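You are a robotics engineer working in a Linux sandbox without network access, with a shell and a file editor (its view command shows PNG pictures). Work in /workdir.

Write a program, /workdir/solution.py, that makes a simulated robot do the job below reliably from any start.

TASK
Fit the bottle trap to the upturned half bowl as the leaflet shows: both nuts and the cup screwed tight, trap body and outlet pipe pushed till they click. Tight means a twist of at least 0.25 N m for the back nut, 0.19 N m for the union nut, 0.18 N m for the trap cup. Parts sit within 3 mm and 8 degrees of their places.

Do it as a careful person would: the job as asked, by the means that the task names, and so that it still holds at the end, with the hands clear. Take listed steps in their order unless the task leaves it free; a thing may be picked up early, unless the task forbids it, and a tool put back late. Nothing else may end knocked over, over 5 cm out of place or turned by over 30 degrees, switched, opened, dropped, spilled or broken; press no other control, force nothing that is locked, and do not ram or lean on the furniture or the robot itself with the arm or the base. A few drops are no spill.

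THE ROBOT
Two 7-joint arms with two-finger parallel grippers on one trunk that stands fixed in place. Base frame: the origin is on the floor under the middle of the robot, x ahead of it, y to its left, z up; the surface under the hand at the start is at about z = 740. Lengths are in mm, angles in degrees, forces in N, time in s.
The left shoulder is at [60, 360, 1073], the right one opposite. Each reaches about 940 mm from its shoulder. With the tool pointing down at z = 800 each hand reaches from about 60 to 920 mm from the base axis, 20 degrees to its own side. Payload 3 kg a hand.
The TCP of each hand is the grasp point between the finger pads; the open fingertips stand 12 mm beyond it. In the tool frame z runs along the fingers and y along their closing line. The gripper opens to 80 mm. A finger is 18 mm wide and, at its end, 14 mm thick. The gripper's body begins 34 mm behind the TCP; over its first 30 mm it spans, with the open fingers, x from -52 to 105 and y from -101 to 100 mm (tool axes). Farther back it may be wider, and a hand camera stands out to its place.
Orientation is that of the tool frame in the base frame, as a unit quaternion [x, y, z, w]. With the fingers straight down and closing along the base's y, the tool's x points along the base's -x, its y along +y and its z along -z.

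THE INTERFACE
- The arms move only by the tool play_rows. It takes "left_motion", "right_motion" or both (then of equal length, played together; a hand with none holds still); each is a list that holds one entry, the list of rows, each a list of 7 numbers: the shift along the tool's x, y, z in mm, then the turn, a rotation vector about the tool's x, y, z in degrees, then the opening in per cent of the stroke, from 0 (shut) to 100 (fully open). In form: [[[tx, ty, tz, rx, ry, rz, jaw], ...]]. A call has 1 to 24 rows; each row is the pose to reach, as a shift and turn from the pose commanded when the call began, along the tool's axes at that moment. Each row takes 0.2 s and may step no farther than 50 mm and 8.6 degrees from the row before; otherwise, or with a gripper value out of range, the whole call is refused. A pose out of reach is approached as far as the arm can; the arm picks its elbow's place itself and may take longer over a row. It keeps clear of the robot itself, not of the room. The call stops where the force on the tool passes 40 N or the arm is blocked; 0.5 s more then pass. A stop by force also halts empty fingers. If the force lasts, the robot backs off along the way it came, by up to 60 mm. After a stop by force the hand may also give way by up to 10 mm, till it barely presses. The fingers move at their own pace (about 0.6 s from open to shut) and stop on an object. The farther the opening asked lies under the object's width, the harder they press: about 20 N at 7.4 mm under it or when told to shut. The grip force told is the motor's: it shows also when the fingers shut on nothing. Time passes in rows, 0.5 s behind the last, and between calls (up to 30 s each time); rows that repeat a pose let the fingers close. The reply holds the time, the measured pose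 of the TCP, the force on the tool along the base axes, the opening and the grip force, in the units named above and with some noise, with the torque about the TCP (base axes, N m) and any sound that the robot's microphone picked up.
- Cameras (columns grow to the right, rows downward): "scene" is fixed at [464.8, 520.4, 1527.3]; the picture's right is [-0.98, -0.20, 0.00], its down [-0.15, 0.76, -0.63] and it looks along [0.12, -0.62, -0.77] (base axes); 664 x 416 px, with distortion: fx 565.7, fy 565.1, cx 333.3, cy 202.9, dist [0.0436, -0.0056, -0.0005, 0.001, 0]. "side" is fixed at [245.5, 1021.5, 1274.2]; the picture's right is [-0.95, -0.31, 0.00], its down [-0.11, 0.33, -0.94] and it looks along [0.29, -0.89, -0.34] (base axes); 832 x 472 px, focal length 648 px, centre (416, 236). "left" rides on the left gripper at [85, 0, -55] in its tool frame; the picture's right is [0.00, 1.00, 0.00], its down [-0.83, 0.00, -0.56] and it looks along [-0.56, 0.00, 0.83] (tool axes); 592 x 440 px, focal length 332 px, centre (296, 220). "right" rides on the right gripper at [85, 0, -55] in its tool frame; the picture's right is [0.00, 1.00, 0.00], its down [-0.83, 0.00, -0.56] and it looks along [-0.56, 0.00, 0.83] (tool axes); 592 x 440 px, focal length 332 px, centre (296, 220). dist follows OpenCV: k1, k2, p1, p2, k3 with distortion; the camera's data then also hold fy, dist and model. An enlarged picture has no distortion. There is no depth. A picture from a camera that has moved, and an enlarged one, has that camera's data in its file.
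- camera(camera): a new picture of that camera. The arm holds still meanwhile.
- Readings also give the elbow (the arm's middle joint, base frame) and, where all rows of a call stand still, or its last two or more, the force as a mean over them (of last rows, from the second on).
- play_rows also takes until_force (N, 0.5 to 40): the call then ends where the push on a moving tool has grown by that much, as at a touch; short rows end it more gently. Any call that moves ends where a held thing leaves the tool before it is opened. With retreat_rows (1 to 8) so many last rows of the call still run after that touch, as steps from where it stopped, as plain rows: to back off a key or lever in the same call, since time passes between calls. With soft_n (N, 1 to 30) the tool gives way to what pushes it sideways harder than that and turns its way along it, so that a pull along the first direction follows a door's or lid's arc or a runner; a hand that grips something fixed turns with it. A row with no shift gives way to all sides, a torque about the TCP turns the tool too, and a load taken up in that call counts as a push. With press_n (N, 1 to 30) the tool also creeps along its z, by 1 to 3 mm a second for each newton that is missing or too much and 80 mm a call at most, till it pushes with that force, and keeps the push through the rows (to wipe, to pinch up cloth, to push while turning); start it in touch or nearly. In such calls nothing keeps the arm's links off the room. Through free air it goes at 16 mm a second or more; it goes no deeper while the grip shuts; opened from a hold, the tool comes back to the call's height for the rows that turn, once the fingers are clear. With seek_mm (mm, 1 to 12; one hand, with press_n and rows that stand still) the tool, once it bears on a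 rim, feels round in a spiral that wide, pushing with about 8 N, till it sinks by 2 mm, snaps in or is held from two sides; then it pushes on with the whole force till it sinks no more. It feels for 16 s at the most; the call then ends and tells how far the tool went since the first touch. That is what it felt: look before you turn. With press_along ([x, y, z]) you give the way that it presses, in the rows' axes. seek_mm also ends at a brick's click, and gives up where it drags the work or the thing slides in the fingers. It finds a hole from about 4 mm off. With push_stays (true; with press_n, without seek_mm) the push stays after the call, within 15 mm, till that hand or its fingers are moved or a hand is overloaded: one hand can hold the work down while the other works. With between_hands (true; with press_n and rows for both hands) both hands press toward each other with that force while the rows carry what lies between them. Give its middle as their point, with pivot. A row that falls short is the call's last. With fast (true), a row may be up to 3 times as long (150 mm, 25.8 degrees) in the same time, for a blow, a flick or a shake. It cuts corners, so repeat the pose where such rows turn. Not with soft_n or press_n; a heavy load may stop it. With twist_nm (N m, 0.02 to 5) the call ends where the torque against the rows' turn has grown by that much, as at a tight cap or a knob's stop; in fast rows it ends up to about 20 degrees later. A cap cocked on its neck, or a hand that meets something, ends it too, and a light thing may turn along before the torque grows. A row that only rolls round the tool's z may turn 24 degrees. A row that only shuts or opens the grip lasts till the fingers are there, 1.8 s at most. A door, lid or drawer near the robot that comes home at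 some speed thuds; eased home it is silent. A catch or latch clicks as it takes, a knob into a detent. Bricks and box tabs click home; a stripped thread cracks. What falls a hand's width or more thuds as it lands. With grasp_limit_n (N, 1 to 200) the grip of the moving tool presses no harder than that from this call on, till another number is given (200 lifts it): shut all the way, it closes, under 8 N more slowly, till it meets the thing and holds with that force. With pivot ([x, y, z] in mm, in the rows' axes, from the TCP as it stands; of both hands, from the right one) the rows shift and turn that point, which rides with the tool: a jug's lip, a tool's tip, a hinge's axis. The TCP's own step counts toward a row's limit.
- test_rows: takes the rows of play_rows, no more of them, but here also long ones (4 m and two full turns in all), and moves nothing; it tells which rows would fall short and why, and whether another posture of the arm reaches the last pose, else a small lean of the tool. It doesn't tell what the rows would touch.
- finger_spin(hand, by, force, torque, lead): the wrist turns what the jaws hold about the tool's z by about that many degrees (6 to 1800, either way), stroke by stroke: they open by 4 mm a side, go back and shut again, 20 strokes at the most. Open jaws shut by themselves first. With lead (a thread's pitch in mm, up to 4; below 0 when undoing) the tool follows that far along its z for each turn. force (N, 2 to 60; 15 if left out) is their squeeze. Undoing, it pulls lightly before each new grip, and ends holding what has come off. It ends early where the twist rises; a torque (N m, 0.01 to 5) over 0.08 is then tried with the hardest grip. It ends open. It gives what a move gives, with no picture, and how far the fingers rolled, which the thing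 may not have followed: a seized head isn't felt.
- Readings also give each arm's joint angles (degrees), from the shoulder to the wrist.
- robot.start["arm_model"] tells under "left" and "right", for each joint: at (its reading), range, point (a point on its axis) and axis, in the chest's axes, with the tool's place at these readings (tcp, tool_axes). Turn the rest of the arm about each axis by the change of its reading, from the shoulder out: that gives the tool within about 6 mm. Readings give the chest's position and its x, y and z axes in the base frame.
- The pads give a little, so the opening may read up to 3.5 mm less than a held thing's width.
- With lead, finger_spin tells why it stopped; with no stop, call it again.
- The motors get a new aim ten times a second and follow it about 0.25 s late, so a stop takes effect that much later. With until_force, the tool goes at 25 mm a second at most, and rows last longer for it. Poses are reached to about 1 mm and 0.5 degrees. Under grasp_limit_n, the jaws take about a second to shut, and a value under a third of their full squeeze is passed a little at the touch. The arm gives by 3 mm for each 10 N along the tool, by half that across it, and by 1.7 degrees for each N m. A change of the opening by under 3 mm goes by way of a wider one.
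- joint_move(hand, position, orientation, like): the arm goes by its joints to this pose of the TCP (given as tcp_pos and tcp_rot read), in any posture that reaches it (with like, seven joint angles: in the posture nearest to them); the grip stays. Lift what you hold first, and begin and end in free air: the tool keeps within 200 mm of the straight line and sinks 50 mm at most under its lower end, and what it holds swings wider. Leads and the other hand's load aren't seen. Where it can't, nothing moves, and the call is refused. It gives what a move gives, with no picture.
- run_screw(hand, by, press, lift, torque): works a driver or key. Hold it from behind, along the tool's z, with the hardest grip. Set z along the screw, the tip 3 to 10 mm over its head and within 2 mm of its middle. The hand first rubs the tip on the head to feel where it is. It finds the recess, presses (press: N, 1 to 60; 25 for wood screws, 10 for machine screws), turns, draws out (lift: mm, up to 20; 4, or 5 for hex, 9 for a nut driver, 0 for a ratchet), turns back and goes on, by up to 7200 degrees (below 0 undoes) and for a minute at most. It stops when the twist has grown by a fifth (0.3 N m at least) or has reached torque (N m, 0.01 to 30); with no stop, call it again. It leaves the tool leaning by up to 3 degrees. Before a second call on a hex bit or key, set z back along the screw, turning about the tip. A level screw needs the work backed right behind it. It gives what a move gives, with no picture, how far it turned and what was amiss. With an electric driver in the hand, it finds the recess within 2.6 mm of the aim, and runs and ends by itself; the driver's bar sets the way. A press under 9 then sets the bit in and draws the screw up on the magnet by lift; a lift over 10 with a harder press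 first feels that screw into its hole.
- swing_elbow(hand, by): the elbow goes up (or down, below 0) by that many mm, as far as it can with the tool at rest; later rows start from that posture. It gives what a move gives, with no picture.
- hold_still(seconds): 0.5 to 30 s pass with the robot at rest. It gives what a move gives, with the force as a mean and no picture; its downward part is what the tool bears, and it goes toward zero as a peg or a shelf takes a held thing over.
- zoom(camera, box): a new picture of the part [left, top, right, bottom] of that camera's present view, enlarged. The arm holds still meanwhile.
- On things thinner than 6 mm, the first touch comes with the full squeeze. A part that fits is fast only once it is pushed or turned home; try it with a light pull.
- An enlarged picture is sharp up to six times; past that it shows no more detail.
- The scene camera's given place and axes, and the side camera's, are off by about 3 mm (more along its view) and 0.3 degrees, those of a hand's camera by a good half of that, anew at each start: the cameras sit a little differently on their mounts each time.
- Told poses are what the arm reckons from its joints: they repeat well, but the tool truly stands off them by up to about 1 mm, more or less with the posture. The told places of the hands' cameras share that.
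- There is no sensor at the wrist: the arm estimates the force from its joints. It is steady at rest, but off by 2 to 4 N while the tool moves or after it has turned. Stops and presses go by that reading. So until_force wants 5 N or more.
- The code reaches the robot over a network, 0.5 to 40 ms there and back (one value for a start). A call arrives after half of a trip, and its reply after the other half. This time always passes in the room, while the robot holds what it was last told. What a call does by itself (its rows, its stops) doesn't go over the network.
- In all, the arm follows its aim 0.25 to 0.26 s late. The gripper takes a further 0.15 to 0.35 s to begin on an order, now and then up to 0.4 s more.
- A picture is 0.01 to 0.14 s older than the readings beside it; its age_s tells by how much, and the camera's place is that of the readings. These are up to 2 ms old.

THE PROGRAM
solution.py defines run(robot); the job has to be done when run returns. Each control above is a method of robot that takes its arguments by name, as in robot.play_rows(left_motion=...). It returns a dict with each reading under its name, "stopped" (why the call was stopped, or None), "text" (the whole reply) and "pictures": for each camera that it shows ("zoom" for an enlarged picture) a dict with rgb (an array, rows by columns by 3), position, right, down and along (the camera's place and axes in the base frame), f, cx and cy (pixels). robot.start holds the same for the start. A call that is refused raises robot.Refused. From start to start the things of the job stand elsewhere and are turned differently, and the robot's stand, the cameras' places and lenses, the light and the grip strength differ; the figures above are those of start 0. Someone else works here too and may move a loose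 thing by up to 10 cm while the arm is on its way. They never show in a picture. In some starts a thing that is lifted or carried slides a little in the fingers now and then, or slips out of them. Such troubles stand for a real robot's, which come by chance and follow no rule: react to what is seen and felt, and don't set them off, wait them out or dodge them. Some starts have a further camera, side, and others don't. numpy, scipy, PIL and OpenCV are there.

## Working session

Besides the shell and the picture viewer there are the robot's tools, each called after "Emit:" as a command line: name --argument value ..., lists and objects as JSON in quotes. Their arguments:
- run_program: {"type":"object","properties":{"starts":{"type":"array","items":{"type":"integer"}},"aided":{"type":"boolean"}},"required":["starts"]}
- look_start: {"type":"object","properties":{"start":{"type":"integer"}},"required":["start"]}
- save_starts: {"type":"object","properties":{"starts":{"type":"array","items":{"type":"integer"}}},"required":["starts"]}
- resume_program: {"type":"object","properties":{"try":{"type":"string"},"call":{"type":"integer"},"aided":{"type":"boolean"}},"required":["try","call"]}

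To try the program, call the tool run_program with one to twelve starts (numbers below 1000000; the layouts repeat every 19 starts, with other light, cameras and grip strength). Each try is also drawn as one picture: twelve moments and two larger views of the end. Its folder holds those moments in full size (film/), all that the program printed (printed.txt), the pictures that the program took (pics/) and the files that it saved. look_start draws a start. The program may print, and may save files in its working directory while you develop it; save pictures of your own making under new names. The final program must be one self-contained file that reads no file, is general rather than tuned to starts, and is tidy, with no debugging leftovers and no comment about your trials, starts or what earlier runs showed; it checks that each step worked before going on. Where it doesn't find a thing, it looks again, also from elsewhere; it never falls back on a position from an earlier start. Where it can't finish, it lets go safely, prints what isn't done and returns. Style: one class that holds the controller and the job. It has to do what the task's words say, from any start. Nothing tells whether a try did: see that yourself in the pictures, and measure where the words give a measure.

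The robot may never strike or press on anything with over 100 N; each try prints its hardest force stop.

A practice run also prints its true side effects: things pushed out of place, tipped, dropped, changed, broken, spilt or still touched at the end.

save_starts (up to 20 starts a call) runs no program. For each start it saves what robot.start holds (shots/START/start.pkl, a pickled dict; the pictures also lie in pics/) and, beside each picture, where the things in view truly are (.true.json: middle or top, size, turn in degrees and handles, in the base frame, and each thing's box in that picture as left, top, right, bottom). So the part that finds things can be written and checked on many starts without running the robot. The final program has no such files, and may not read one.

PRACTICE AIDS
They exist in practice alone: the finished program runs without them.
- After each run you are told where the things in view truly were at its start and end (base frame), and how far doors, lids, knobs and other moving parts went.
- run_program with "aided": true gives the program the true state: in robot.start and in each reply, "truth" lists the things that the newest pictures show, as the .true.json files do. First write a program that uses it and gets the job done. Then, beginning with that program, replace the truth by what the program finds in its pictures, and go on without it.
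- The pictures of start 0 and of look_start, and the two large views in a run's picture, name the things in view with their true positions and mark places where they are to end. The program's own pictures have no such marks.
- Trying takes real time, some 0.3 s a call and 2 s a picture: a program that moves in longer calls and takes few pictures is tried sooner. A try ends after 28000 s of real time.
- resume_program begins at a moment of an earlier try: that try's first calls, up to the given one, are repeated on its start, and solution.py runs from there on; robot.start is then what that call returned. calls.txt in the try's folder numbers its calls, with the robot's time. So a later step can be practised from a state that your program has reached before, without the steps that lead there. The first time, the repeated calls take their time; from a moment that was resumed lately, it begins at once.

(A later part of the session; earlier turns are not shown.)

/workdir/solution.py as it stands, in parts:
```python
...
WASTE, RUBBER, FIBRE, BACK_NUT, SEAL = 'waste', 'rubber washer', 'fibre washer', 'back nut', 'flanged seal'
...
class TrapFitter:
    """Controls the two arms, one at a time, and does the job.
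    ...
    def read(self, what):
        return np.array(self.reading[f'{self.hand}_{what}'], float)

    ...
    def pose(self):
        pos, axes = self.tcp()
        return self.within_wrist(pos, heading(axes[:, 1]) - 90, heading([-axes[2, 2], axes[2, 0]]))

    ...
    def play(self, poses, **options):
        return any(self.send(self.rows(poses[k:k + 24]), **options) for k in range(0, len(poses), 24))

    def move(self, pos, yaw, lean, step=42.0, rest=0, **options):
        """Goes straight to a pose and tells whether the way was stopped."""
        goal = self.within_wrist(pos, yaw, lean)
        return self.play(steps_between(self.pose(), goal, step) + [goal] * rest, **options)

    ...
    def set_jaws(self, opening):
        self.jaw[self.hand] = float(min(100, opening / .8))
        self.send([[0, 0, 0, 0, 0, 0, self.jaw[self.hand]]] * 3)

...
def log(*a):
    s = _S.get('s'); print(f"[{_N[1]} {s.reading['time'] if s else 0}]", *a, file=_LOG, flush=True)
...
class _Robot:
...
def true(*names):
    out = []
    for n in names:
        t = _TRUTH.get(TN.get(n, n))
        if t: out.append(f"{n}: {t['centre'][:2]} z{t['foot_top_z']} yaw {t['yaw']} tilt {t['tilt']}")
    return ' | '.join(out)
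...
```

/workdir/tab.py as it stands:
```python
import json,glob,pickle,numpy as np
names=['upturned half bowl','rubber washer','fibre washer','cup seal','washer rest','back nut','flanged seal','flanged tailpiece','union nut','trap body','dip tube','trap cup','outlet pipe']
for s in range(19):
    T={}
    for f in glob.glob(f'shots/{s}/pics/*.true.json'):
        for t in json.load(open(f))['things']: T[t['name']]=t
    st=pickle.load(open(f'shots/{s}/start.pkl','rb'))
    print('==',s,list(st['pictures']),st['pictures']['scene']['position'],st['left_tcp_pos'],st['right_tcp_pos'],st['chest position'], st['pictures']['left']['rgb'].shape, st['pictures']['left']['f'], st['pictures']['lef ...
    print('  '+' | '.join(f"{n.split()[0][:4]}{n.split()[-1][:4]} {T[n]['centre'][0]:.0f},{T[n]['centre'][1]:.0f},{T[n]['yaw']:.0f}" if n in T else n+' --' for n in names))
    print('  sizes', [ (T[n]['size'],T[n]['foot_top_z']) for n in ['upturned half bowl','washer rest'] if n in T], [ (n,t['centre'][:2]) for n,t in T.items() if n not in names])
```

```bash
cd /workdir && sed -n 421,900p dev/m2.py; cat dev/debug.py; cat dev/build.sh dev/lg.sh
```

```text
        turns = [turn('z', a) @ self.bowl[1] for a in around(30, 2)]
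        scores = np.array([match(model, [view], self.bowl[0], rot, shifts, 1.2) for rot in turns])
        k, i = np.unravel_index(scores.argmax(), scores.shape)
        found = fit(model, [view], self.bowl[0] + shifts[i], turns[k], [3, 3, .3, 0, 0, 3])
        if found['score'] < .4:
            raise RuntimeError('the bowl is not where it was')
        self.set_bowl(found['pos'], found['rot'])

    def measure_stack(self, view):
        """Measures where the stack stands, and which way it faces once the trap body is on."""
        found = self.locate(self.stack_model(), view, *self.bowl, 8, [3, 3, .3, 0, 0, 4 * (BODY in self.fitted)])
        if found['score'] > .4:
            self.set_bowl(found['pos'], found['rot'])
        return found['score'] > .4

    def measure_held(self):
        """Measures how the part sits in the fingers, where it may have slid or tipped."""
        name, (tcp, axes), (pos, rot) = self.held['name'], self.tcp(), self.held_pose()
        model = model_of(name)
        middles = [pos + rot @ [x0, 0, z] for x0, _, _ in model['pieces'] for z in (0, PARTS[name]['height'])]
        view = self.look(middles, PARTS[name]['radius'] + 10, held=False)
        found = fit(model, [view], pos, rot, [1, .1, 1, .3, 1.5, 1 * (name == BODY)], axes)
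        shifts, tried = grid(around(9, .75), [0], around(9, .75)) @ axes.T, []
        for angle in around(24, 3) if found['score'] < .6 else ():
            tip = Rotation.from_rotvec(axes[:, 1] * angle, True).as_matrix()
            start = tcp + tip @ (pos - tcp)
            scores = match(model, [view], start, tip @ rot, shifts)
            tried.append((scores.max(), start + shifts[scores.argmax()], tip @ rot))
        for _, *start in sorted(tried, key=lambda t: -t[0])[:3]:
            other = fit(model, [view], *start, [2, .2, 2, 1, 4, 2 * (name == BODY)], axes)
            found = other if other['score'] > found['score'] + .08 else found
        if found['score'] > .4:
            self.held.update(pos=axes.T @ (found['pos'] - tcp), rot=axes.T @ found['rot'])

    # ---- taking a part

    @staticmethod
    def grip_point(name, pos, yaw, lean):
        """Where the TCP goes to take the part that stands at pos."""
        part, axes = PARTS[name], tool(yaw, lean)
        lowest = REST_TOP - 4 if pos[2] == REST_TOP else pos[2] + .3
        tips = max(pos[2] + part['tips'], lowest + 9 * abs(axes[2, 0]))
        touch = np.clip(pos[2] + part['height'] - tips, 0, 2 * FINGERTIP) / 2
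        return np.r_[pos[:2], tips + touch] - axes[:, 2] * (FINGERTIP + touch / axes[2, 2])

    def placings(self, name, hand, offset, lean, yaws):
        """The (strain, yaw) pairs for bringing a part to its seat; offset is its foot in the tool's frame."""
        seat = self.seat(name)
        over = np.r_[seat[:2], self.stack_top()[2] + 25]
        if name == OUTLET:
            yaws = [yaw for yaw in yaws if abs(wrap(yaw - heading(self.bowl[1][:, 0]), 180)) < 30]
        return [(strain(min(ease(hand, p - tool(yaw, lean) @ offset, yaw, lean) for p in (seat, over))), yaw)
                for yaw in yaws]

    def grasps(self, name):
        """The ways to take a part and bring it to its seat, the roomiest and easiest first."""
        pos, rot = self.loose[name]
        turns = np.arange(-180, 180, 10.0)
        heights = self.obstacles(without=name)
        if pos[2] == REST_TOP:
            turns = [a for a in turns if abs(wrap(a, 180)) < 35 or abs(a) == 90]
            heights[heights < REST_TOP + 9] = 0
        elif name == BODY:
            turns = [a for a in np.arange(-180, 180, 5.0) if abs(wrap(a, 180)) <= 25]
        heights[heights < pos[2] + 4] = 0
        margins = (2, 5, 9, 13, 17, 21)
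        maps, points, ways = [widened(heights, m) for m in margins], hand_points(PARTS[name]['width'] + 12), []
        for lean, a in itertools.product((0, 10, 20, 30, -10, -20), turns):
            yaw = heading(rot[:, 0]) + a
            tcp = self.grip_point(name, pos, yaw, lean)
            spots = tcp + points @ tool(yaw, lean).T
            room = max([0] + [m for m, grown in zip(margins, maps) if (spots[:, 2] > grown[map_cells(spots)]).all()])
            cost = .8 * abs(lean) + 3 * (21 - room) + 100 * (room < 9) + 300 * (room < 5) + 500 * (room < 2)
            cost += .4 * abs(wrap(a, 180)) * (name == BODY) + 10 * (pos[2] == REST_TOP and abs(a) != 90)
            ends = [heading(self.bowl[1][:, 0]) + a] if name == BODY else np.arange(-180, 180, 15.0)
            for hand in SIDES:
                taking = strain(min(ease(hand, tcp + UP * up, yaw, lean) for up in (0, 110)))
                if taking < 1000:
                    placing, end = min(self.placings(name, hand, tool(yaw, lean).T @ (pos - tcp), lean, ends))
                    ways.append((cost + taking + placing + 8 * (hand != self.hand) + .02 * abs(
                        wrap(yaw - middle_yaw(hand, tcp))), hand, yaw, lean))
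        return sorted(way for way in ways if way[0] < 1000)

    def pick(self, name):
        part = PARTS[name]
        pos, rot = self.loose[name]
        for _, hand, yaw, lean in self.grasps(name)[:8]:
            self.use(hand)
            tcp = self.grip_point(name, pos, yaw, lean)
            over = np.r_[tcp[:2], max(pos[2] + part['height'] + 50, TABLE + 115)]
            if self.reaches((over, yaw, lean), (tcp, yaw, lean)):
                break
        else:
            raise RuntimeError(f'no hand can get at the {name}')
        self.jaw[hand] = min(100.0, (part['width'] + 12) / .8)
        self.travel(over, yaw, lean)
        model = model_of(name)
        middles = [pos + rot @ [x0, 0, z] for x0, _, _ in model['pieces'] for z in (0, part['height'])]
        view = self.look(middles, part['radius'] + 10)
        found = self.locate(model, view, pos, rot, 6, [3, 3, .3, 0, 0, 4 * (name == BODY)])
        if found['score'] * likeness(name, colour_of(name, [view], found['pos'], found['rot'])) < .35:
            raise LookupError(f'the {name} is no longer where it was')
        yaw += wrap(heading(found['rot'][:, 0]) - heading(rot[:, 0]))
        pos, rot = self.loose[name] = np.r_[found['pos'][:2], pos[2]], found['rot']
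        tcp = self.grip_point(name, pos, yaw, lean)
        self.arrive(np.r_[tcp[:2], pos[2] + part['height'] + FINGERTIP + 6], yaw, lean, .4)
        if self.lower(tcp, yaw, lean) > 3:
            self.rise(60)
            raise LookupError(f'the fingers met something on their way to the {name}')
        self.set_jaws(0)
        if abs(self.read('width') + 1 - part['width']) > 4:
            self.set_jaws(part['width'] + 12)
            self.rise(60)
            raise LookupError(f'the fingers did not get hold of the {name}')
        tcp, axes = self.tcp()
        del self.loose[name]
        self.held = dict(name=name, pos=axes.T @ (pos - tcp) * [1, 0, 1], rot=axes.T @ rot, width=self.read('width'),
                         origin=(pos, rot))
        self.rise(30)

    # ---- fitting a part

    def lower(self, pos, yaw, lean, step=5.0):
        """Goes down to a pose, feeling for a touch, and tells how far over it the tool has stayed."""
        stop = np.inf
        for _ in range(6):
            stopped = self.move(pos, yaw, lean, step, rest=1, until_force=7)
            short = self.read('tcp_pos')[2] - pos[2]
            if not stopped or short < .7 or abs(short - stop) < .8:
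                break
            stop = short
        return short

    def upright_turn(self, name):
        """The yaw and lean at which the held part stands as it is to be fitted."""
        axis = self.held['rot'][:, 2]
        lean = heading([-axis[2], axis[0]])
        if name == BODY:
            return heading(self.bowl[1][:, 0]) - heading(tool(0, lean) @ self.held['rot'][:, 0]), lean
        yaw = self.pose()[1]
        ways = self.placings(name, self.hand, self.held['pos'], lean, yaw + around(180, 10))
        return min(ways, key=lambda way: way[0] + .05 * abs(self.within_wrist(self.seat(name), way[1], 0)[1] - yaw))[1], lean

    def aim(self, name):
        """Measures the held part and the mouth that it goes to; gives the pose at which the part is seated."""
        yaw, lean = self.upright_turn(name)
        axes, onto = tool(yaw, lean), PARTS[name]['onto']
        mouth = np.r_[self.seat(name)[:2], BOWL_TOP + self.fitted[onto] + PARTS[onto]['height']]
        over = np.r_[mouth[:2], self.stack_top()[2] + 20] - axes @ self.held['pos']

        def cost(offset):
            pos = over + turn('z', yaw) @ offset
            view = self.mask_hand(self.camera_at(pos, axes), pos, axes)
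            return (strain(ease(self.hand, pos, yaw, lean)) + np.linalg.norm(offset) / 8
                    - 100 * is_free(view, mouth + circle(26, 36)).mean())

        self.travel(over + turn('z', yaw) @ min(grid([0, 25, 45], [-60, 0, 60], [0]), key=cost), yaw, lean)
        self.measure_held()
        view = self.look([mouth, mouth - 25 * UP, np.r_[self.bowl[0][:2], mouth[2]]], 38)
        if not self.measure_stack(view):
            raise RuntimeError('the stack is not where it was')
        model = self.stack_model(only=onto)
        if onto == BODY:
            own = model['pieces'].pop(name == OUTLET)
            model = dict(model, pieces=[own], blockers=model['blockers'] + model['pieces'])
        found = self.locate(model, view, *self.bowl, 1.5, [1, 1, .3, 0, 0, 0])
        shift = (found['pos'] - self.bowl[0]) * [1, 1, 0] * (found['score'] > .4)
        yaw, lean = self.upright_turn(name)
        return self.seat(name) + shift - tool(yaw, lean) @ self.held['pos'], yaw, lean, mouth[2] - self.seat(name)[2]

    def insert(self, name):
        """Lowers the held part to where it is let go, and tells whether it got there."""
        seated, yaw, lean, depth = self.aim(name)
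        clear = self.stack_top()[2] - self.seat(name)[2] + 20
        self.arrive(seated + UP * clear, yaw, lean)
        self.arrive(seated + UP * (depth + 2.5), yaw, lean, .25)
        drop = PARTS[name]['drop']
        if name == UNION_NUT:
            palm = 34 / np.cos(np.radians(lean)) - 20 * abs(np.tan(np.radians(lean)))
            drop = max(drop - 8, self.stack_top()[2] + 3 - palm - seated[2])
        self.clicked = False
        short = self.lower(seated + UP * max(drop, depth - 4), yaw, lean, 1.5)
        if short < 1.5 and drop < depth - 4:
            short = self.lower(seated + UP * drop, yaw, lean, 4)
        short = self.read('tcp_pos')[2] - seated[2] - drop
        if name in CLICKING and short < depth - 3:
            for force in (10, 18, 26):
                if not self.clicked:
                    self.press(force)
            if self.clicked:
                return True
        elif short < 2:
            return True
        self.rise(seated[2] + clear - self.read('tcp_pos')[2])
        return False

    def press(self, force, **options):
        down = [float(x) for x in -self.tcp()[1][2]]
        self.send([[0, 0, 0, 0, 0, 0, self.jaw[self.hand]]] * 8, press_n=force, press_along=down, **options)

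    def let_go(self):
        width, self.held = self.held['width'], None
        self.set_jaws(width + 11)

    def put(self, name):
        if not any(self.insert(name) for _ in range(4)):
            raise RuntimeError(f'the {name} would not go on')
        self.let_go()
        self.fitted[name] = THREADS[name]['start'] if name in THREADS else PARTS[name]['seat']
        self.rise(self.stack_top()[2] + 30 - self.read('tcp_pos')[2])

    def height_over_seat(self, name):
        """Looks how far over its expected height a fitted part sits; None if it isn't seen on the stack."""
        part = PARTS[name]
        for turned in (0, 100, 100):
            foot = np.r_[self.seat(name)[:2], BOWL_TOP + self.fitted[name]]
            self.go_to_see(np.r_[foot[:2], self.stack_top()[2]], 55, 5, turned)
            view = self.look([foot + UP * max(0, part['height'] - 45), foot + UP * (part['height'] + 15),
                              self.stack_top(), self.stack_top() + self.bowl[1][:, 0] * 45 * (name == BODY)], 40)
            self.measure_stack(view)
            model, shifts = self.stack_model(only=name), grid(around(1, 1), around(1, 1), np.arange(-8, 30, .6))
            start = self.bowl[0] + shifts[match(model, [view], *self.bowl, shifts).argmax()]
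            found = fit(model, [view], start, self.bowl[1], [.5, .5, 3, 0, 0, 0])
            if found['score'] > .45:
                return found['pos'][2] - BOWL_TOP
        return None

    # ---- screwing

    def wrench_pose(self, name, yaw, back=0.0):
        thread = THREADS[name]
        middle = self.bowl[0] + UP * (self.fitted[name] + thread['hold'])
        return middle - tool(yaw, thread['lean'])[:, 2] * (thread['short'] + back), yaw, thread['lean']

    def wrench_range(self, name, hand):
        """The highest and the lowest yaw of this hand's strokes."""
        middle, sideways = middle_yaw(hand, self.bowl[0]), THREADS[name]['lean'] > 0
        yaws = middle - SIDES[hand] * np.arange(25, 121, 5) if sideways else middle + around(80, 5)
        yaws = [yaw for yaw in yaws if ease(hand, *self.wrench_pose(name, yaw)) > 10]
        return (max(yaws), min(yaws)) if yaws else (0, 0)

    def swing(self, name, yaw, **options):
        """Takes the hand round the stack to a yaw."""
        here = self.pose()
        steps = steps_between((here[0], here[1], 0), (here[0], yaw, 0))
        return self.play([self.wrench_pose(name, step[1]) for step in steps + steps[-1:]], **options)

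    def stroke(self, name, start, degrees):
        """Takes hold at a yaw and turns clockwise; gives how far it turned, and the twist that it let go of."""
        self.swing(name, start)
        self.arrive(*self.wrench_pose(name, start), .8)
        self.set_jaws(0)
        if abs(self.read('width') + 1 - PARTS[name]['width']) > 5:
            self.set_jaws(80)
            raise RuntimeError(f'the fingers did not get hold of the {name}')
        guard = dict(twist_nm=.3) if degrees > 40 else {}
        self.swing(name, start - degrees, press_n=8, press_along=[float(x) for x in -self.tcp()[1][2]], **guard)
        turned, twist = start - self.pose()[1], self.read('wrist_torque')[2]
        self.set_jaws(PARTS[name]['width'] + 11)
        return turned, twist - self.read('wrist_torque')[2]

    def screw(self, name):
        """Runs a nut or the cup down its thread and tightens it."""
        thread, seat = THREADS[name], PARTS[name]['seat']
        hand = max(SIDES, key=lambda h: np.ptp(self.wrench_range(name, h)) + 15 * (h == self.hand))
        if hand != self.hand:
            self.use(hand)
            self.height_over_seat(name)
        first, last = self.wrench_range(name, hand)
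        entry, back = (first + last) / 2, 70 * (thread['lean'] > 0)
        self.jaw[hand] = (PARTS[name]['width'] + 11) / .8
        self.travel(*self.wrench_pose(name, entry, back))
        self.move(*self.wrench_pose(name, entry), step=15)
        total, tight = 0.0, False
        for _ in range(70):
            left = thread['degrees'] - total
            turned, twist = self.stroke(name, first, np.clip(left - 20, 20 + 20 * (left < -120), first - last))
            total += turned
            self.fitted[name] = np.interp(total, [0, thread['degrees']], [thread['start'], seat])
            if twist > thread['tight'] + .07:
                back_turned, undo = self.stroke(name, entry, -12)
                tight = self.stroke(name, entry, 24)[1] > thread['tight'] + .07 and -undo > .15
                if tight:
                    break
                total += self.stroke(name, entry, -20)[0]
        self.swing(name, entry)
        self.move(*self.wrench_pose(name, entry, back), step=15)
        self.fitted[name] = seat
        self.rise(self.stack_top()[2] + 40 - self.read('tcp_pos')[2])
        if not tight:
            raise RuntimeError(f'the {name} did not come tight')

    # ---- the steps

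    def fit_part(self, name):
        if name == BODY:
            self.measure_bowl()
        lost = name not in self.loose
        for _ in range(6):
            try:
                if lost:
                    self.search(name)
                self.pick(name)
                self.put(name)
                break
            except LookupError as trouble:
                print(f'{trouble}; looking for it')
                lost = True
        else:
            raise RuntimeError(f'the {name} could not be brought to its place')
        self.height_over_seat(name)
        if name in THREADS:
            self.screw(name)
            self.height_over_seat(name)

    def stand_down(self):
        self.park()

    def work(self):
        try:
            self.survey()
            for name in ORDER:
                self.fit_part(name)
                self.done.append(name)
        except (RuntimeError, LookupError, self.robot.Refused) as trouble:
            print(f'Stopped: {trouble}. Not done: {", ".join(name for name in ORDER if name not in self.done)}.')
        self.stand_down()


def run(robot):
    TrapFitter(robot).work()


# ======== DEBUG HOOKS
import pickle, time, traceback, sys
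from PIL import Image
np.set_printoptions(suppress=True, precision=2, linewidth=220)
_LOG = open('log.txt', 'w'); _S = {}; _N = [0, 0]
TN = {WASTE: 'upturned half bowl', TAILPIECE: 'flanged tailpiece'}
def log(*a):
    s = _S.get('s'); print(f"[{_N[1]} {s.reading['time'] if s else 0}]", *a, file=_LOG, flush=True)
def short(x):
    if isinstance(x, dict): return '{' + ' '.join(f'{k}={short(v)}' for k, v in x.items() if k in ('pos', 'score', 'seen', 'name')) + '}'
    if isinstance(x, np.ndarray): return str(x) if x.size < 10 and x.ndim == 1 else 'arr'
    if isinstance(x, (float, np.floating)): return f'{x:.2f}'
    if isinstance(x, (tuple, list)): return '(' + ' '.join(map(short, x[:6])) + ')'
    return str(x)
_TRUTH = {}
class _Robot:
    def __init__(s, r): s._r = r; s.start = r.start; s.Refused = r.Refused
    def __getattr__(s, k):
        f = getattr(s._r, k)
        def g(**kw):
            r = f(**kw); _N[1] += 1
            for t in r.get('truth', []) or []: _TRUTH[t['name']] = t
            if k == 'test_rows' and 'fall short' in r['text']: log('  test_rows', r['text'][:200])
            if k == 'play_rows':
                extra = [l for l in r['text'].split('\n') if not l.startswith(('left_', 'right_', 'time', 'chest', 'truth')) and 'joints allow' not in l]
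                h = 'left' if 'left_motion' in kw else 'right'; opts = {a: b for a, b in kw.items() if 'motion' not in a and a != 'press_along'}
                if r['stopped'] or extra or opts: log('    call', opts, r[h + '_tcp_pos'], 'F', r[h + '_force'], 'T', r[h + '_wrist_torque'][2], 'w', r[h + '_width'], 'g', r[h + '_gripper_force'], 'q7', r[h + '_joint angles'][6], r['stopped'] or '', str(extra)[:200] if extra else '')
            return r
        return g
def true(*names):
    out = []
    for n in names:
        t = _TRUTH.get(TN.get(n, n))
        if t: out.append(f"{n}: {t['centre'][:2]} z{t['foot_top_z']} yaw {t['yaw']} tilt {t['tilt']}")
    return ' | '.join(out)
def hook(name, after=None):
    f = getattr(TrapFitter, name)
    def g(s, *a, **k):
        _S['s'] = s
        try: r = f(s, *a, **k)
        except Exception as e:
            log('!!', name, short(a), repr(e)); raise
        if after: after(s, a, r)
        else: log(name, short(a), '->', short(r))
        return r
    setattr(TrapFitter, name, g)
_fit = fit
def fit(model, views, pos, rot, freedom, *a, **k):
    r = _fit(model, views, pos, rot, freedom, *a, **k)
    if len(views) == 1 and 'windows' not in k:
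        who = sys._getframe(1).f_code.co_name
        if who == 'locate': who = sys._getframe(2).f_code.co_name
        v = views[0]; _N[0] += 1
        log(f'  fit{_N[0]} {who}', r['pos'], 'axis', np.degrees(r['rot'][:2, 2]), f"yaw {heading(r['rot'][:, 0]):.1f} score {r['score']:.2f} seen {r['seen']:.2f}")
        P, T, W = visible_edges(model, r['rot'].T @ (v['eye'] - r['pos'])); X = r['pos'] + P @ r['rot'].T
        im = (v['rgb'] * (.6 + .4 * v['free'][..., None])).astype(np.uint8)
        for (x, y), w in zip(project(v, X), W): cv2.circle(im, (int(np.clip(x, -99, 999) * 16), int(np.clip(y, -99, 999) * 16)), 14, (0, 255, 0) if w > .9 else (255, 255, 0), -1, cv2.LINE_AA, 4)
        Image.fromarray(im).rotate(180).save(f'fit_{_N[0]:03d}_{who}.jpg')
        pickle.dump(dict(model=model, view={k: v[k] for k in ('rgb', 'eye', 'axes', 'f', 'centre', 'white')} | dict(free=v['free'] > .99), pos=pos, rot=rot, freedom=freedom, out=r, extra=a), open(f'fit_{_N[0]:03d}.pkl', 'wb'))
    return r
_hm = height_map
def height_map(views):
    pickle.dump([{k: v[k] for k in ('rgb', 'eye', 'axes', 'f', 'centre', 'white', 'hand')} | dict(free=v['free'] > .99) for v in views], open('views.pkl', 'wb'))
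    return _hm(views)
def save_state(s, tag):
    pickle.dump({k: v for k, v in s.__dict__.items() if k not in ('robot', 'reading')}, open(f'state_{_N[1]}_{tag}.pkl'.replace(' ', '_'), 'wb'))
def _survey(s, a, r):
    save_state(s, 'survey')
    for n, (p, R) in s.loose.items(): log('  found', n, p, round(heading(R[:, 0]), 1), '|', true(n))
    log('  bowl', s.bowl[0], heading(s.bowl[1][:, 0]), true(WASTE), 'missing', [n for n in ORDER if n not in s.loose])
hook('survey', _survey)
hook('calibrate', lambda s, a, r: log('calibrate', s.hand, s.mount[s.hand], s.bowl[0]))
hook('grasps', lambda s, a, r: log('grasps', a[0], len(r), short(r[:2])))
hook('pick', lambda s, a, r: log('pick', a[0], s.hand, short(s.pose()), 'held', s.held['pos'], s.held['width'], true(a[0])))
hook('measure_held', lambda s, a, r: log('held', s.held['pos'], s.held['rot'][:, 2]))
hook('height_over_seat', lambda s, a, r: log('over seat', a[0], short(r), 'bowl', s.bowl[0], true(a[0], WASTE)))
hook('search', lambda s, a, r: log('search', a[0], short(s.loose[a[0]]), true(a[0])))
hook('fit_part', lambda s, a, r: (log('DONE', a[0], 'cpu', round(time.process_time())), save_state(s, a[0])))
def _stroke(s, a, r):
    if 'truth' in s.robot.start and (abs(a[2]) < 45 or r[1] > .15):
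        s.robot.camera(camera=s.hand); s.robot.hold_still(seconds=.5)
    log('stroke', short(a), '->', short(r), true(a[0], WASTE, *[BODY] * (a[0] == CUP)))
hook('stroke', _stroke)
for _n in ('lower', 'aim', 'insert', 'screw', 'measure_bowl', 'wrench_range'): hook(_n)
def run(robot):
    s = TrapFitter(_Robot(robot)); _S['s'] = s
    try:
        if 'RESUME' in globals():
            s.__dict__.update(pickle.loads(RESUME)); s.survey = lambda: None
            f = s.fit_part; done = list(s.fitted); s.fit_part = lambda n: None if n in done else f(n)
        s.work()
    except Exception:
        log(traceback.format_exc()); print(traceback.format_exc()[-600:])
    log('END', s.done)
    print('done', len(s.done), 'time', s.reading['time'])
#!/bin/bash
cd /workdir
cat dev/m1.py dev/m2.py > dev/main.py
if [ "$1" = final ]; then cp dev/main.py solution.py; else cat dev/main.py dev/debug.py > solution.py; fi
#!/bin/bash
# lg.sh run pattern
sed -e 's/ *\["[a-z]* joints allow[^"]*"\]//' -e 's/  */ /g' -e 's/ | waste: / |W /' -e 's/ z\[740.0, 846.0\]//' -e 's/\.0\([], ]\)/\1/g' runs/$1*/log.txt | grep -E "$2" | cut -c1-${3:-200}
```

View /workdir/start0/pics/000_scene.png

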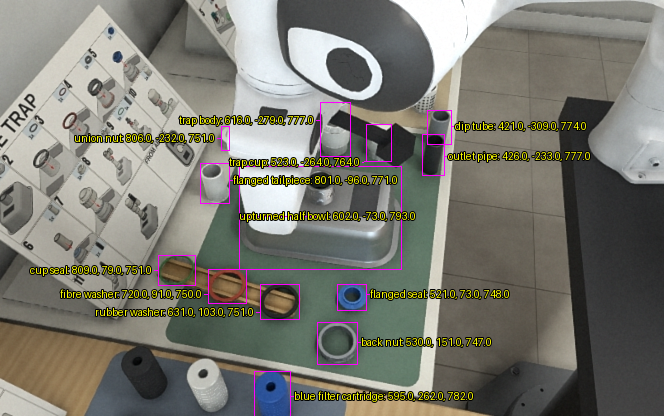

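```bash
cd /workdir && ls runs | tail -8; ls runs/027_start0 | grep -v fit_ ; ls runs/027_start0/pics | tail -40 | tr '\n' ' '; cat runs/027_start0/printed.txt; python tab.py | head -40
```

```text
026_start31
026_start32
026_start33
026_start34
026_start35
026_start36
026_start37
027_start0
calls.txt
film
film.png
log.txt
pics
printed.txt
solution.py
state_118_fibre_washer.pkl
state_460_back_nut.pkl
state_484_flanged_seal.pkl
state_69_survey.pkl
state_94_rubber_washer.pkl
views.pkl
557_right.json 557_right.png 559_right.json 559_right.png 561_right.json 561_right.png 563_right.json 563_right.png 566_right.json 566_right.png 568_right.json 568_right.png 570_right.json 570_right.png 572_right.json 572_right.png 574_right.json 574_right.png 576_right.json 576_right.png 579_left.json 579_left.png 581_left.json 581_left.png 583_left.json 583_left.png 585_left.json 585_left.png 587_left.json 587_left.png 589_left.json 589_left.png 591_left.json 591_left.png 593_left.json 593_left.png 595_left.json 595_left.png 597_left.json 597_left.png the tailpiece slipped out of the fingers; looking for it
Stopped: the tailpiece was not found. Not done: tailpiece, union nut, trap body, cup seal, dip tube, trap cup, outlet pipe.
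done 4 time 831.0
== 0 ['scene', 'right', 'left', 'side'] [ 464.8  520.4 1527.3] [570.1, 149.3, 1101.1] [633.4, -295.7, 1051.8] [0.1, -0.0, 1073.1] (440, 592, 3) 332.3 None
  uptubowl 602,-73,-88 | rubbwash 631,103,-98 | fibrwash 720,91,-98 | cupseal 809,79,-98 | washer rest -- | backnut 530,151,-100 | flanseal 521,73,-90 | flantail 801,-96,15 | unionut 806,-232,-10 | trapbody 616,-279,-85 | diptube 421,-309,-123 | trapcup 523,-264,-5 | outlpipe 426,-233,-80
  sizes [([174.0, 274.0, 106.0], [740.0, 846.0])] [('sump seal', [555.0, -405.0]), ('flat screen', [695.0, -405.0]), ('seal rest', [555.0, -405.0]), ('blue filter cartridge', [595.0, 262.0])]
== 1 ['scene', 'right', 'left', 'side'] [-112.4  821.  1575.4] [502.6, 257.6, 1113.5] [502.2, -179.4, 1119.5] [0.0, 0.1, 1073.0] (440, 592, 3) 332.3 None
  uptubowl 640,61,-80 | rubbwash 541,254,-92 | fibrwash 631,251,-92 | cupseal 721,247,-92 | washrest 631,251,-92 | backnut 424,151,3 | flanseal 464,250,71 | flantail 781,-104,-83 | unionut 784,-187,-35 | trapbody 621,-200,179 | diptube 650,-120,122 | trapcup 472,-219,-70 | outlpipe 433,-11,15
  sizes [([174.0, 274.0, 106.0], [740.0, 846.0]), ([34.0, 236.0, 9.0], [740.0, 749.0])] [('blue filter cartridge', [595.0, 362.0]), ('fine filter', [457.0, -305.0]), ('white filter cartridge', [685.0, 362.0])]
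== 2 ['scene', 'right', 'left', 'side'] [ 368.4 -755.7 1358.1] [588.4, 279.8, 1031.7] [507.1, -211.3, 1034.7] [0.1, 0.1, 1073.0] (440, 592, 3) 332.3 None
  uptubowl 660,-15,-90 | rubbwash 580,205,-92 | fibrwash 670,202,-92 | cupseal 760,199,-92 | washer rest -- | backnut 486,175,30 | flanseal 470,-46,144 | flantail 467,-216,-106 | unionut 796,-222,109 | trapbody 619,-153,-5 | diptube 513,-282,82 | trapcup 604,-262,-105 | outlpipe 755,125,111
  sizes [([174.0, 274.0, 106.0], [740.0, 846.0])] [('blue filter cartridge', [645.0, 312.0]), ('outlet elbow', [620.0, 392.0]), ('white filter cartridge', [735.0, 312.0]), ('fine filter', [507.0, -355.0])]
== 3 ['scene', 'right', 'left', 'side'] [ 169.3 -969.5 1634.9] [507.4, 249.0, 1115.1] [637.2, -219.8, 1064.0] [-0.1, -0.2, 1072.9] (440, 592, 3) 332.3 None
  uptubowl 610,-15,-90 | rubbwash 609,144,-92 | fibrwash 699,142,-92 | cupseal 789,139,-92 | washer rest -- | backnut 463,146,165 | flanseal 407,-19,151 | flantail 803,3,-108 | unionut 775,-199,-101 | trapbody 650,-195,-100 | diptube 525,-257,74 | trapcup 545,-161,29 | outlpipe 406,-248,-96
  sizes [([174.0, 274.0, 106.0], [740.0, 846.0])] [('blue filter cartridge', [595.0, 312.0]), ('sump seal', [555.0, -355.0]), ('flat screen', [695.0, -355.0]), ('seal rest', [555.0, -355.0])]
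== 4 ['scene', 'right', 'left', 'side'] [ 219.  -693.3 1505.8] [620.7, 180.4, 1110.2] [522.5, -196.2, 1130.0] [-0.0, 0.1, 1073.0] (440, 592, 3) 332.3 None
  uptubowl 621,-41,-85 | rubbwash 601,135,-91 | fibrwash 691,134,-91 | cupseal 781,132,-91 | washrest 691,134,-91 | backnut 484,138,37 | flanseal 419,23,109 | flantail 750,-177,0 | unionut 683,-289,140 | trapbody 449,-220,86 | diptube 581,-215,106 | trapcup 565,-309,-20 | outlpipe 435,-320,155
  sizes [([174.0, 274.0, 106.0], [740.0, 846.0]), ([34.0, 236.0, 9.0], [740.0, 749.0])] [('blue filter cartridge', [595.0, 262.0]), ('white filter cartridge', [685.0, 262.0]), ('black filter cartridge', [775.0, 262.0])]
== 5 ['scene', 'right', 'left', 'side'] [ 958.4 -889.2 1753.5] [533.4, 144.4, 1040.8] [456.6, -246.5, 1043.2] [0.0, -0.0, 1072.9] (440, 592, 3) 332.3 None
  uptubowl 667,-83,-89 | rubbwash 573,146,-92 | fibrwash 663,142,-92 | cupseal 753,139,-92 | washrest 663,142,-92 | backnut 470,132,75 | flanseal 666,55,17 | flantail 753,-220,77 | unionut 815,-318,-1 | trapbody 649,-283,-87 | diptube 462,23,43 | trapcup 469,-117,-173 | outlpipe 444,-265,-150
  sizes [([174.0, 274.0, 106.0], [740.0, 846.0]), ([34.0, 236.0, 9.0], [740.0, 749.0])] [('blue filter cartridge', [595.0, 262.0]), ('fine filter', [457.0, -405.0]), ('white filter cartridge', [685.0, 262.0])]
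== 6 ['scene', 'right', 'left', 'side'] [  107.9 -1362.3  1843.8] [524.7, 225.1, 1063.4] [505.7, -284.2, 1107.4] [-0.1, 0.0, 1073.0] (440, 592, 3) 332.3 None
  uptubowl 681,-23,-87 | rubbwash 634,203,-88 | fibrwash 724,205,-88 | cupseal 814,208,-88 | washer rest -- | backnut 543,189,-74 | flanseal 499,-7,176 | flantail 781,-158,-3 | unionut 866,-279,-114 | trapbody 676,-212,-80 | diptube 572,113,-105 | trapcup 526,-267,-129 | outlpipe 492,-145,156
  sizes [([174.0, 274.0, 106.0], [740.0, 846.0])] [('blue filter cartridge', [645.0, 312.0]), ('fine filter', [507.0, -355.0]), ('outlet elbow', [620.0, 393.0]), ('white filter cartridge', [735.0, 312.0])]
== 7 ['scene', 'right', 'left', 'side'] [ 296.3 -756.7 1400.6] [616.9, 151.5, 1044.4] [607.0, -294.4, 1108.0] [0.1, 0.1, 1073.0] (440, 592, 3) 332.3 None
  uptubowl 685,-23,-91 | rubbwash 599,157,-92 | fibrwash 689,154,-92 | cupseal 778,150,-92 | washrest 689,154,-92 | backnut 504,113,-92 | flanseal 461,-141,-161 | flantail 788,-201,-60 | unionut 780,-314,-88 | trapbody 686,-208,-112 | diptube 502,-29,117 | trapcup 558,-308,-118 | outlpipe 545,-171,-145
  sizes [([174.0, 274.0, 106.0], [740.0, 846.0]), ([34.0, 236.0, 9.0], [740.0, 749.0])] [('blue filter cartridge', [645.0, 262.0]), ('white filter cartridge', [735.0, 262.0]), ('outlet elbow', [620.0, 343.0])]
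== 8 ['scene', 'right', 'left', 'side'] [ 877.9  507.  1547.3] [498.2, 154.7, 1112.9] [584.9, -374.0, 1058.6] [-0.0, 0.1, 1073.2] (440, 592, 3) 332.3 None
  uptubowl 662,-63,-89 | rubbwash 562,143,-106 | fibrwash 648,118,-106 | cupseal 735,94,-106 | washer rest -- | backnut 466,44,-12 | flanseal 468,-93,113 | flantail 852,-217,-56 | unionut 865,-330,-91 | trapbody 714,-280,-70 | diptube 629,-242,-179 | trapcup 570,-310,98 | outlpipe 561,-206,-58
  sizes [([174.0, 274.0, 106.0], [740.0, 846.0])] [('fine filter', [507.0, -405.0]), ('sump seal', [605.0, -405.0]), ('seal rest', [605.0, -405.0]), ('blue nozzle', [587.0, -515.0])]
== 9 ['scene', 'right', 'left', 'side'] [ 177.2 -904.  1648.5] [550.9, 248.2, 1076.0] [669.2, -192.6, 1090.0] [-0.0, -0.0, 1073.2] (440, 592, 3) 332.3 None
  uptubowl 631,-26,-93 | rubbwash 557,209,-90 | fibrwash 647,209,-90 | cupseal 737,209,-90 | washrest 647,209,-90 | backnut 462,123,-111 | flanseal 643,130,-173 | flantail 739,-160,80 | unionut 833,-259,-41 | trapbody 635,-189,-90 | diptube 548,-165,-98 | trapcup 527,-278,94 | outlpipe 459,-192,153
  sizes [([174.0, 274.0, 106.0], [740.0, 846.0]), ([34.0, 236.0, 9.0], [740.0, 749.0])] [('blue filter cartridge', [595.0, 312.0]), ('white filter cartridge', [685.0, 312.0]), ('outlet elbow', [570.0, 393.0])]
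== 10 ['scene', 'right', 'left', 'side'] [ 799.3  581.5 1580.9] [518.8, 279.8, 1089.8] [507.4, -184.5, 1102.6] [0.1, -0.0, 1073.2] (440, 592, 3) 332.3 None
  uptubowl 650,61,-81 | rubbwash 661,254,-89 | fibrwash 751,255,-89 | cupseal 841,256,-89 | washer rest -- | backnut 428,155,64 | flanseal 452,-36,57 | flantail 751,-95,-165 | unionut 759,-212,-89 | trapbody 644,-176,-83 | diptube 422,39,-60 | trapcup 511,-177,140 | outlpipe 426,-196,-172
  sizes [([174.0, 274.0, 106.0], [740.0, 846.0])] [('blue filter cartridge', [595.0, 362.0]), ('fine filter', [457.0, -305.0]), ('white filter cartridge', [685.0, 362.0]), ('outlet elbow', [570.0, 443.0])]
== 11 ['scene', 'right', 'left', 'side'] [ 174.6  572.6 1434.7] [554.8, 245.4, 1121.9] [612.0, -282.6, 1110.6] [0.1, -0.0, 1072.9] (440, 592, 3) 332.3 None
  uptubowl 635,-24,86 | rubbwash 551,140,-87 | fibrwash 641,144,-87 | cupseal 730,148,-87 | washer rest -- | backnut 418,139,-139 | flanseal 439,-73,62 | flantail 734,-171,-98 | unionut 742,-267,-93 | trapbody 621,-207,173 | diptube 441,-171,64 | trapcup 475,-266,-22 | outlpipe 571,-315,59
  sizes [([174.0, 274.0, 106.0], [740.0, 846.0])] [('blue filter cartridge', [595.0, 262.0]), ('white filter cartridge', [685.0, 262.0]), ('outlet elbow', [570.0, 342.0]), ('sump seal', [555.0, -405.0])]
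== 12 ['scene', 'right', 'left', 'side'] [ 956.   358.7 1563.4] [515.9, 206.0, 1130.4] [586.1, -325.2, 1034.6] [0.1, 0.0, 1073.0] (440, 592, 3) 332.3 None
  uptubowl 648,-41,-80 | rubbwash 539,155,-88 | fibrwash 629,157,-88 | cupseal 719,160,-88 | washer rest -- | backnut 396,120,-86 | flanseal 418,-18,-112 | flantail 738,-199,64 | unionut 750,-306,-83 | trapbody 635,-261,-95 | diptube 544,-206,-64 | trapcup 506,-305,-66 | outlpipe 460,-123,164
  sizes [([174.0, 274.0, 106.0], [740.0, 846.0])] [('sump seal', [555.0, -405.0]), ('seal rest', [555.0, -405.0]), ('fine filter', [457.0, -405.0]), ('flat screen', [695.0, -405.0])]
== 13 ['scene', 'right', 'left', 'side'] [ 163.4 -596.6 1395.6] [475.9, 270.4, 1047.3] [582.1, -225.2, 1087.8] [-0.1, -0.1, 1073.0] (440, 592, 3) 332.3 None
```

```bash
cd /workdir && ls runs | tr '\n' ' '; grep -l finger_spin runs/*/solution.py | tr '\n' ' '; echo; grep -h -i -A3 "spin" runs/*/printed.txt | cut -c1-420 | head -50
```

```text
002_start1 003_start0 004_start0 005_start0 006_start11 007_start0 008_start0 009_start0 010_start0 011_start0 012_start0 013_start0 014_start0 015_start0 016_start0 017_start0 018_start0 019_start0 020_start0 021_start0 022_start0 023_start0 024_start0 025_start19 025_start20 025_start21 025_start22 025_start23 025_start24 025_start25 025_start26 025_start27 025_start28 025_start29 025_start30 026_start31 026_start32 026_start33 026_start34 026_start35 026_start36 026_start37 027_start0 runs/009_start0/solution.py runs/010_start0/solution.py 
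  [163.9] spin: [602.1 -73.1 840.6] F [-0.3, -0.5, -0.2] T [0.08, 0.04, -0.05] w 71.1 g 0.0 stop None ['fingers rolled: 360.0', 'strokes: 4']
  TRUE upturned half bowl [602.0, -73.0, 793.0] [740.0, 846.0] -88.0 0
  TRUE back nut [602.0, -73.0, 832.0] [825.0, 839.0] -100.0 0
  [193.5] spin: [602.2 -72.3 838.7] F [-0.2, -0.8, -0.5] T [0.01, 0.11, -0.07] w 71.1 g 0.1 stop None ['fingers rolled: 360.0', 'strokes: 4']
  TRUE upturned half bowl [602.0, -72.0, 793.0] [740.0, 846.0] -88.0 0
  TRUE back nut [602.0, -72.0, 830.0] [823.0, 837.0] -101.0 0
--
  [248.2] spin: [601.1 -72.  835. ] F [-1.0, -0.6, -0.2] T [0.06, -0.01, -0.09] w 71.1 g 0.1 stop None ['fingers rolled: 720.0', 'strokes: 6']
time: 248.2
left_tcp_pos: [601.1, -72.0, 835.0]
left_tcp_rot: [0.713, 0.701, -0.003, -0.007]
--
  [261.7] spin: [601.  -72.3 835.1] F [0.4, -0.8, -0.7] T [0.32, -0.01, 0.05] w 71.4 g 0.1 stop the twist at the wrist rose to the torque asked for ['fingers rolled: 1.0', 'strokes: 2', 'stopped: the twist at the wrist rose to the torque asked for']
time: 261.7
left_tcp_pos: [601.0, -72.3, 835.1]
left_tcp_rot: [0.758, 0.652, 0.0, -0.005]
```

```bash
cd /workdir && dev/lg.sh 027 'stroke|press_n' 230 | head -44
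```

```text
[148 229.5] call {'press_n': 8, 'twist_nm': 0.3} [601.9, -73.4, 841.9] F [-4.8, 2.4, 7] T -0.01 w 56.3 g 19.6 q7 -126.6
[149 236.6] stroke (back nut -3.66 160.00) -> (159.91 -0.01) back nut: [602, -73] z[826, 840] yaw 98 tilt 0 |W [602, -73] yaw -88 tilt 0
[153 245] call {'press_n': 8, 'twist_nm': 0.3} [602.3, -73.2, 841] F [-4.9, 3.1, 6.9] T -0.05 w 56 g 20.3 q7 -123.8
[154 252.7] stroke (back nut -3.66 160.00) -> (159.79 0.09) back nut: [602, -73] z[825, 839] yaw -61 tilt 0 |W [602, -73] yaw -88 tilt 0
[158 261.2] call {'press_n': 8, 'twist_nm': 0.3} [602.5, -73.3, 840.8] F [-4.9, 4.8, 9.1] T 0 w 56 g 20 q7 -121.4
[161 268.9] stroke (back nut -3.66 160.00) -> (159.91 0.16) back nut: [602, -73] z[824, 838] yaw 139 tilt 0 |W [602, -73] yaw -88 tilt 0
[168 281.3] call {'press_n': 8, 'twist_nm': 0.3} [602.1, -73.4, 838.9] F [-4.8, 3.7, 7.2] T 0.02 w 56.3 g 19.4 q7 -119.6
[169 288.8] stroke (back nut -3.66 160.00) -> (160.13 0.12) back nut: [602, -73] z[823, 837] yaw -19 tilt 0 |W [602, -73] yaw -88 tilt 0
[173 297.2] call {'press_n': 8, 'twist_nm': 0.3} [602.5, -73.4, 837.7] F [-4.2, 2.8, 7.6] T -0.13 w 56.6 g 19.2 q7 -118.0
[174 304.9] stroke (back nut -3.66 160.00) -> (160.25 -0.06) back nut: [602, -73] z[822, 836] yaw -179 tilt 0 |W [602, -73] yaw -88 tilt 0
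[179 314.9] call {'press_n': 8, 'twist_nm': 0.3} [602.5, -73.1, 837.4] F [-1.6, 2.5, 6.5] T -0.11 w 56.6 g 19.7 q7 -115.8
[180 323] stroke (back nut -3.66 160.00) -> (159.91 -0.02) back nut: [603, -73] z[821, 835] yaw 22 tilt 0 |W [603, -73] yaw -88 tilt 0
[184 331.3] call {'press_n': 8, 'twist_nm': 0.3} [603.5, -73.8, 835.8] F [0.8, 2, 8.1] T -0.03 w 56.8 g 20.3 q7 -114.5
[185 338.9] stroke (back nut -3.66 160.00) -> (159.79 0.11) back nut: [603, -74] z[820, 834] yaw -137 tilt 0 |W [603, -74] yaw -88 tilt 0
[192 350.3] call {'press_n': 8, 'twist_nm': 0.3} [603, -73.5, 835] F [0.3, 2.7, 8.1] T 0.03 w 56.8 g 20.1 q7 -113.1
[193 357.4] stroke (back nut -3.66 160.00) -> (159.91 0.00) back nut: [603, -73] z[819, 833] yaw 63 tilt 0 |W [603, -73] yaw -88 tilt 0
[197 365.4] call {'press_n': 8, 'twist_nm': 0.3} [603.9, -73, 834.2] F [0.9, 1.1, 7.6] T -0.14 w 56.8 g 20.5 q7 -103.3
[198 372.2] stroke (back nut -3.66 150.41) -> (150.22 -0.04) back nut: [603, -73] z[818, 832] yaw -87 tilt 0 |W [603, -73] yaw -88 tilt 0
[202 380.3] call {'press_n': 8} [602.7, -73.1, 833.8] F [-2.2, 4.2, 8.3] T 0.24 w 56.3 g 19.3 q7 15.0
[205 383.6] stroke (back nut -3.66 20.00) -> (19.66 0.28) back nut: [603, -73] z[818, 832] yaw -103 tilt 0 |W [603, -73] yaw -88 tilt 0
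[210 389.7] call {'press_n': 8} [603, -73.4, 833.6] F [-1.7, 0.6, 6.8] T 0.24 w 56.8 g 20.2 q7 15.4
[213 393] stroke (back nut -3.66 20.00) -> (19.41 0.21) back nut: [603, -73] z[818, 832] yaw -109 tilt 0 |W [603, -73] yaw -89 tilt 0
[218 399.1] call {'press_n': 8} [602, -72.9, 833.7] F [-2.7, 3.1, 8.5] T 0.08 w 57.1 g 20.3 q7 15.7
[221 402.2] stroke (back nut -3.66 20.00) -> (19.19 0.13) back nut: [604, -74] z[818, 832] yaw -113 tilt 0 |W [604, -74] yaw -91 tilt 0
[225 407.7] call {'press_n': 8} [602, -73.6, 833.5] F [-2.5, 3.6, 6.7] T 0.61 w 56.8 g 19.9 q7 16.0
[228 411] stroke (back nut -3.66 20.00) -> (19.08 0.59) back nut: [605, -74] z[818, 832] yaw -117 tilt 0 |W [605, -74] yaw -93 tilt 0
[232 417.7] call {'press_n': 8} [601.8, -75.1, 833.7] F [0, -0.2, 5.8] T -0.01 w 57.1 g 20.2 q7 -28.1
[235 421.3] stroke (back nut -83.66 -12) -> (-11.47 -0.06) back nut: [602, -75] z[818, 832] yaw -116 tilt 0 |W [602, -75] yaw -93 tilt 0
[239 426.1] call {'press_n': 8} [602.5, -74.7, 833.8] F [-1.2, 1.1, 9.1] T 0.11 w 56.3 g 19.9 q7 -59.6
[242 429.6] stroke (back nut -83.66 24) -> (23.59 0.24) back nut: [602, -75] z[818, 832] yaw -119 tilt 0 |W [602, -75] yaw -95 tilt 0
[246 435.4] call {'press_n': 8} [601.9, -75.7, 833.7] F [-5.5, 2.1, 11] T -0.52 w 56.6 g 19.8 q7 -20.1
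[249 438.4] stroke (back nut -83.66 -20) -> (-20.06 -0.55) back nut: [602, -76] z[818, 832] yaw -116 tilt 0 |W [602, -76] yaw -93 tilt 0
[254 446.3] call {'press_n': 8} [603.1, -73.2, 833.7] F [-1.7, 0.7, 8] T 0.52 w 56.6 g 19.6 q7 16.9
[257 449.5] stroke (back nut -3.66 20.00) -> (18.83 0.36) back nut: [603, -73] z[818, 832] yaw -117 tilt 0 |W [603, -73] yaw -94 tilt 0
[261 456.3] call {'press_n': 8} [602.1, -74.5, 833.9] F [-1.4, 1.4, 9] T -0.15 w 57.1 g 20.3 q7 -27.4
[264 459.3] stroke (back nut -83.66 -12) -> (-11.63 -0.34) back nut: [602, -73] z[818, 832] yaw -116 tilt 0 |W [602, -73] yaw -93 tilt 0
[269 465.8] call {'press_n': 8} [602.5, -75.3, 833.7] F [-2, 0.4, 7.5] T 0.19 w 56.3 g 20.1 q7 -58.8
[272 470] stroke (back nut -83.66 24) -> (23.34 0.18) back nut: [603, -72] z[818, 832] yaw -118 tilt 0 |W [603, -72] yaw -95 tilt 0
[278 477.6] call {'press_n': 8} [602.8, -74.5, 833.6] F [1.5, 0.5, 7] T 0.06 w 56.6 g 20 q7 -19.8
[281 480.7] stroke (back nut -83.66 -20) -> (-19.90 0.04) back nut: [602, -72] z[818, 832] yaw -115 tilt 0 |W [602, -72] yaw -93 tilt 0
[287 489.2] call {'press_n': 8} [601.9, -74.2, 833.6] F [-2.3, 3.8, 8.5] T 0.57 w 56.6 g 19.2 q7 17.4
[290 492.4] stroke (back nut -3.66 20.00) -> (19.19 0.56) back nut: [603, -74] z[818, 832] yaw -119 tilt 0 |W [603, -74] yaw -96 tilt 0
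[294 498.7] call {'press_n': 8} [602.2, -74.6, 833.6] F [-2.5, 2.8, 9.8] T -0.35 w 57.1 g 19.6 q7 -26.9
[297 501.5] stroke (back nut -83.66 -12) -> (-11.63 -0.51) back nut: [603, -74] z[818, 832] yaw -118 tilt 0 |W [603, -74] yaw -95 tilt 0
```

```bash
cd /workdir && sed -n 196,203p runs/027_start0/calls.txt | cut -c1-200; cat > dev/exp1.py <<'EOF'

def run(robot):
    s = TrapFitter(_Robot(robot)); _S['s'] = s
    s.hand = 'left' if robot.start['left_tcp_pos'][2] < 900 else 'right'
    s.jaw[s.hand] = 85.
    pos = np.array([602.7, -73.1, 834.2])
    def show(tag, goal):
        log(tag, 'err %.2f' % (s.pose()[1] - goal), 'T', s.read('wrist_torque'), 'F', s.read('force'), 'w', s.read('width'), 'z', s.read('tcp_pos')[2])
    def still(n, goal, **k):
        s.play([(s.read('tcp_pos'), goal, 0)] * n, **k)
    def tr():
        s.robot.camera(camera=s.hand); log('TRUE', true(BACK_NUT, WASTE))
    for rep, (start, step, n, press) in enumerate([(-4, 3, 10, 8), (-4, 3, 6, 8), (-4, -3, 4, 8), (-4, 3, 6, 0), (-80, 3, 6, 8), (-80, 15, 1, 8), (-80, 15, 1, 8)]):
        s.move(pos, start, 0, rest=2); show('free', start)
        s.set_jaws(0); show('shut', start)
        goal = start
        for k in range(n):
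            goal -= step
            opt = dict(press_n=press) if press else {}
            s.move(s.read('tcp_pos') * [0, 0, 1] + pos * [1, 1, 0], goal, 0, rest=1, **opt); show('turn', goal)
            s.reading = s.robot.hold_still(seconds=.5); show('  hold', goal)
        s.reading = s.robot.hold_still(seconds=2); show('  hold2', goal)
        s.set_jaws(68); show('open', goal)
        tr()
EOF
dev/build.sh; cat dev/exp1.py >> solution.py
```

```text
196 365.4 s play_rows
197 370.3 s play_rows
198 372.2 s play_rows
199 377.1 s play_rows
200 378.3 s play_rows
201 380.3 s play_rows
202 381.6 s play_rows
203 383.6 s play_rows
```

Emit:
resume_program --try "027_start0" --call 198 --aided true

```text
start 0: the program ran to its end; ended at 499 s after 103 calls; force stops 0; side effects: none; picture: runs/028_start0/film.png
truly, at the start (base frame, mm): upturned half bowl middle [602.0, -73.0, 793.0], turned -88.0 degrees; rubber washer middle [631.0, 103.0, 751.0], turned -98.0 degrees; fibre washer middle [720.0, 91.0, 750.0], turned -98.0 degrees; flanged seal middle [521.0, 73.0, 748.0], turned -90.0 degrees; flanged tailpiece middle [801.0, -96.0, 771.0], turned 15.0 degrees; dip tube middle [421.0, -309.0, 774.0], turned -123.0 degrees; cup seal middle [809.0, 79.0, 751.0], turned -98.0 degrees; back nut middle [530.0, 151.0, 747.0], turned -100.0 degrees; union nut middle [806.0, -232.0, 751.0], turned -10.0 degrees; trap body middle [616.0, -279.0, 777.0], turned -85.0 degrees; trap cup middle [523.0, -264.0, 764.0], turned -5.0 degrees; outlet pipe middle [426.0, -233.0, 777.0], turned -80.0 degrees; sump seal middle [555.0, -405.0, 751.0], turned -90.0 degrees; flat screen middle [695.0, -405.0, 750.0], turned -90.0 degrees; seal rest middle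 [555.0, -405.0, 744.0], turned -90.0 degrees; blue filter cartridge middle [595.0, 262.0, 782.0], turned -90.0 degrees
truly, at the end (base frame, mm): upturned half bowl middle [603.0, -75.0, 793.0], turned -95.0 degrees; rubber washer middle [603.0, -74.0, 812.0], turned -111.0 degrees; fibre washer middle [603.0, -75.0, 816.0], turned -126.0 degrees; flanged seal middle [521.0, 73.0, 748.0], turned -90.0 degrees; flanged tailpiece middle [801.0, -96.0, 771.0], turned 15.0 degrees; dip tube middle [421.0, -309.0, 774.0], turned -123.0 degrees; cup seal middle [811.0, 79.0, 751.0], turned -98.0 degrees; back nut middle [603.0, -75.0, 825.0], turned -126.0 degrees; union nut middle [806.0, -232.0, 751.0], turned -10.0 degrees; trap body middle [616.0, -279.0, 777.0], turned -85.0 degrees; trap cup middle [523.0, -264.0, 764.0], turned -5.0 degrees; outlet pipe middle [426.0, -233.0, 777.0], turned -80.0 degrees; washer rest middle [722.0, 91.0, 744.0], turned -98.0 degrees; blue filter cartridge middle [595.0, 262.0, 782.0], turned -90.0 degrees; sump seal middle [555.0, -405.0, 751.0], turned -90.0 degrees; seal rest middle [555.0, -405.0, 744.0], turned -90.0 degrees
```

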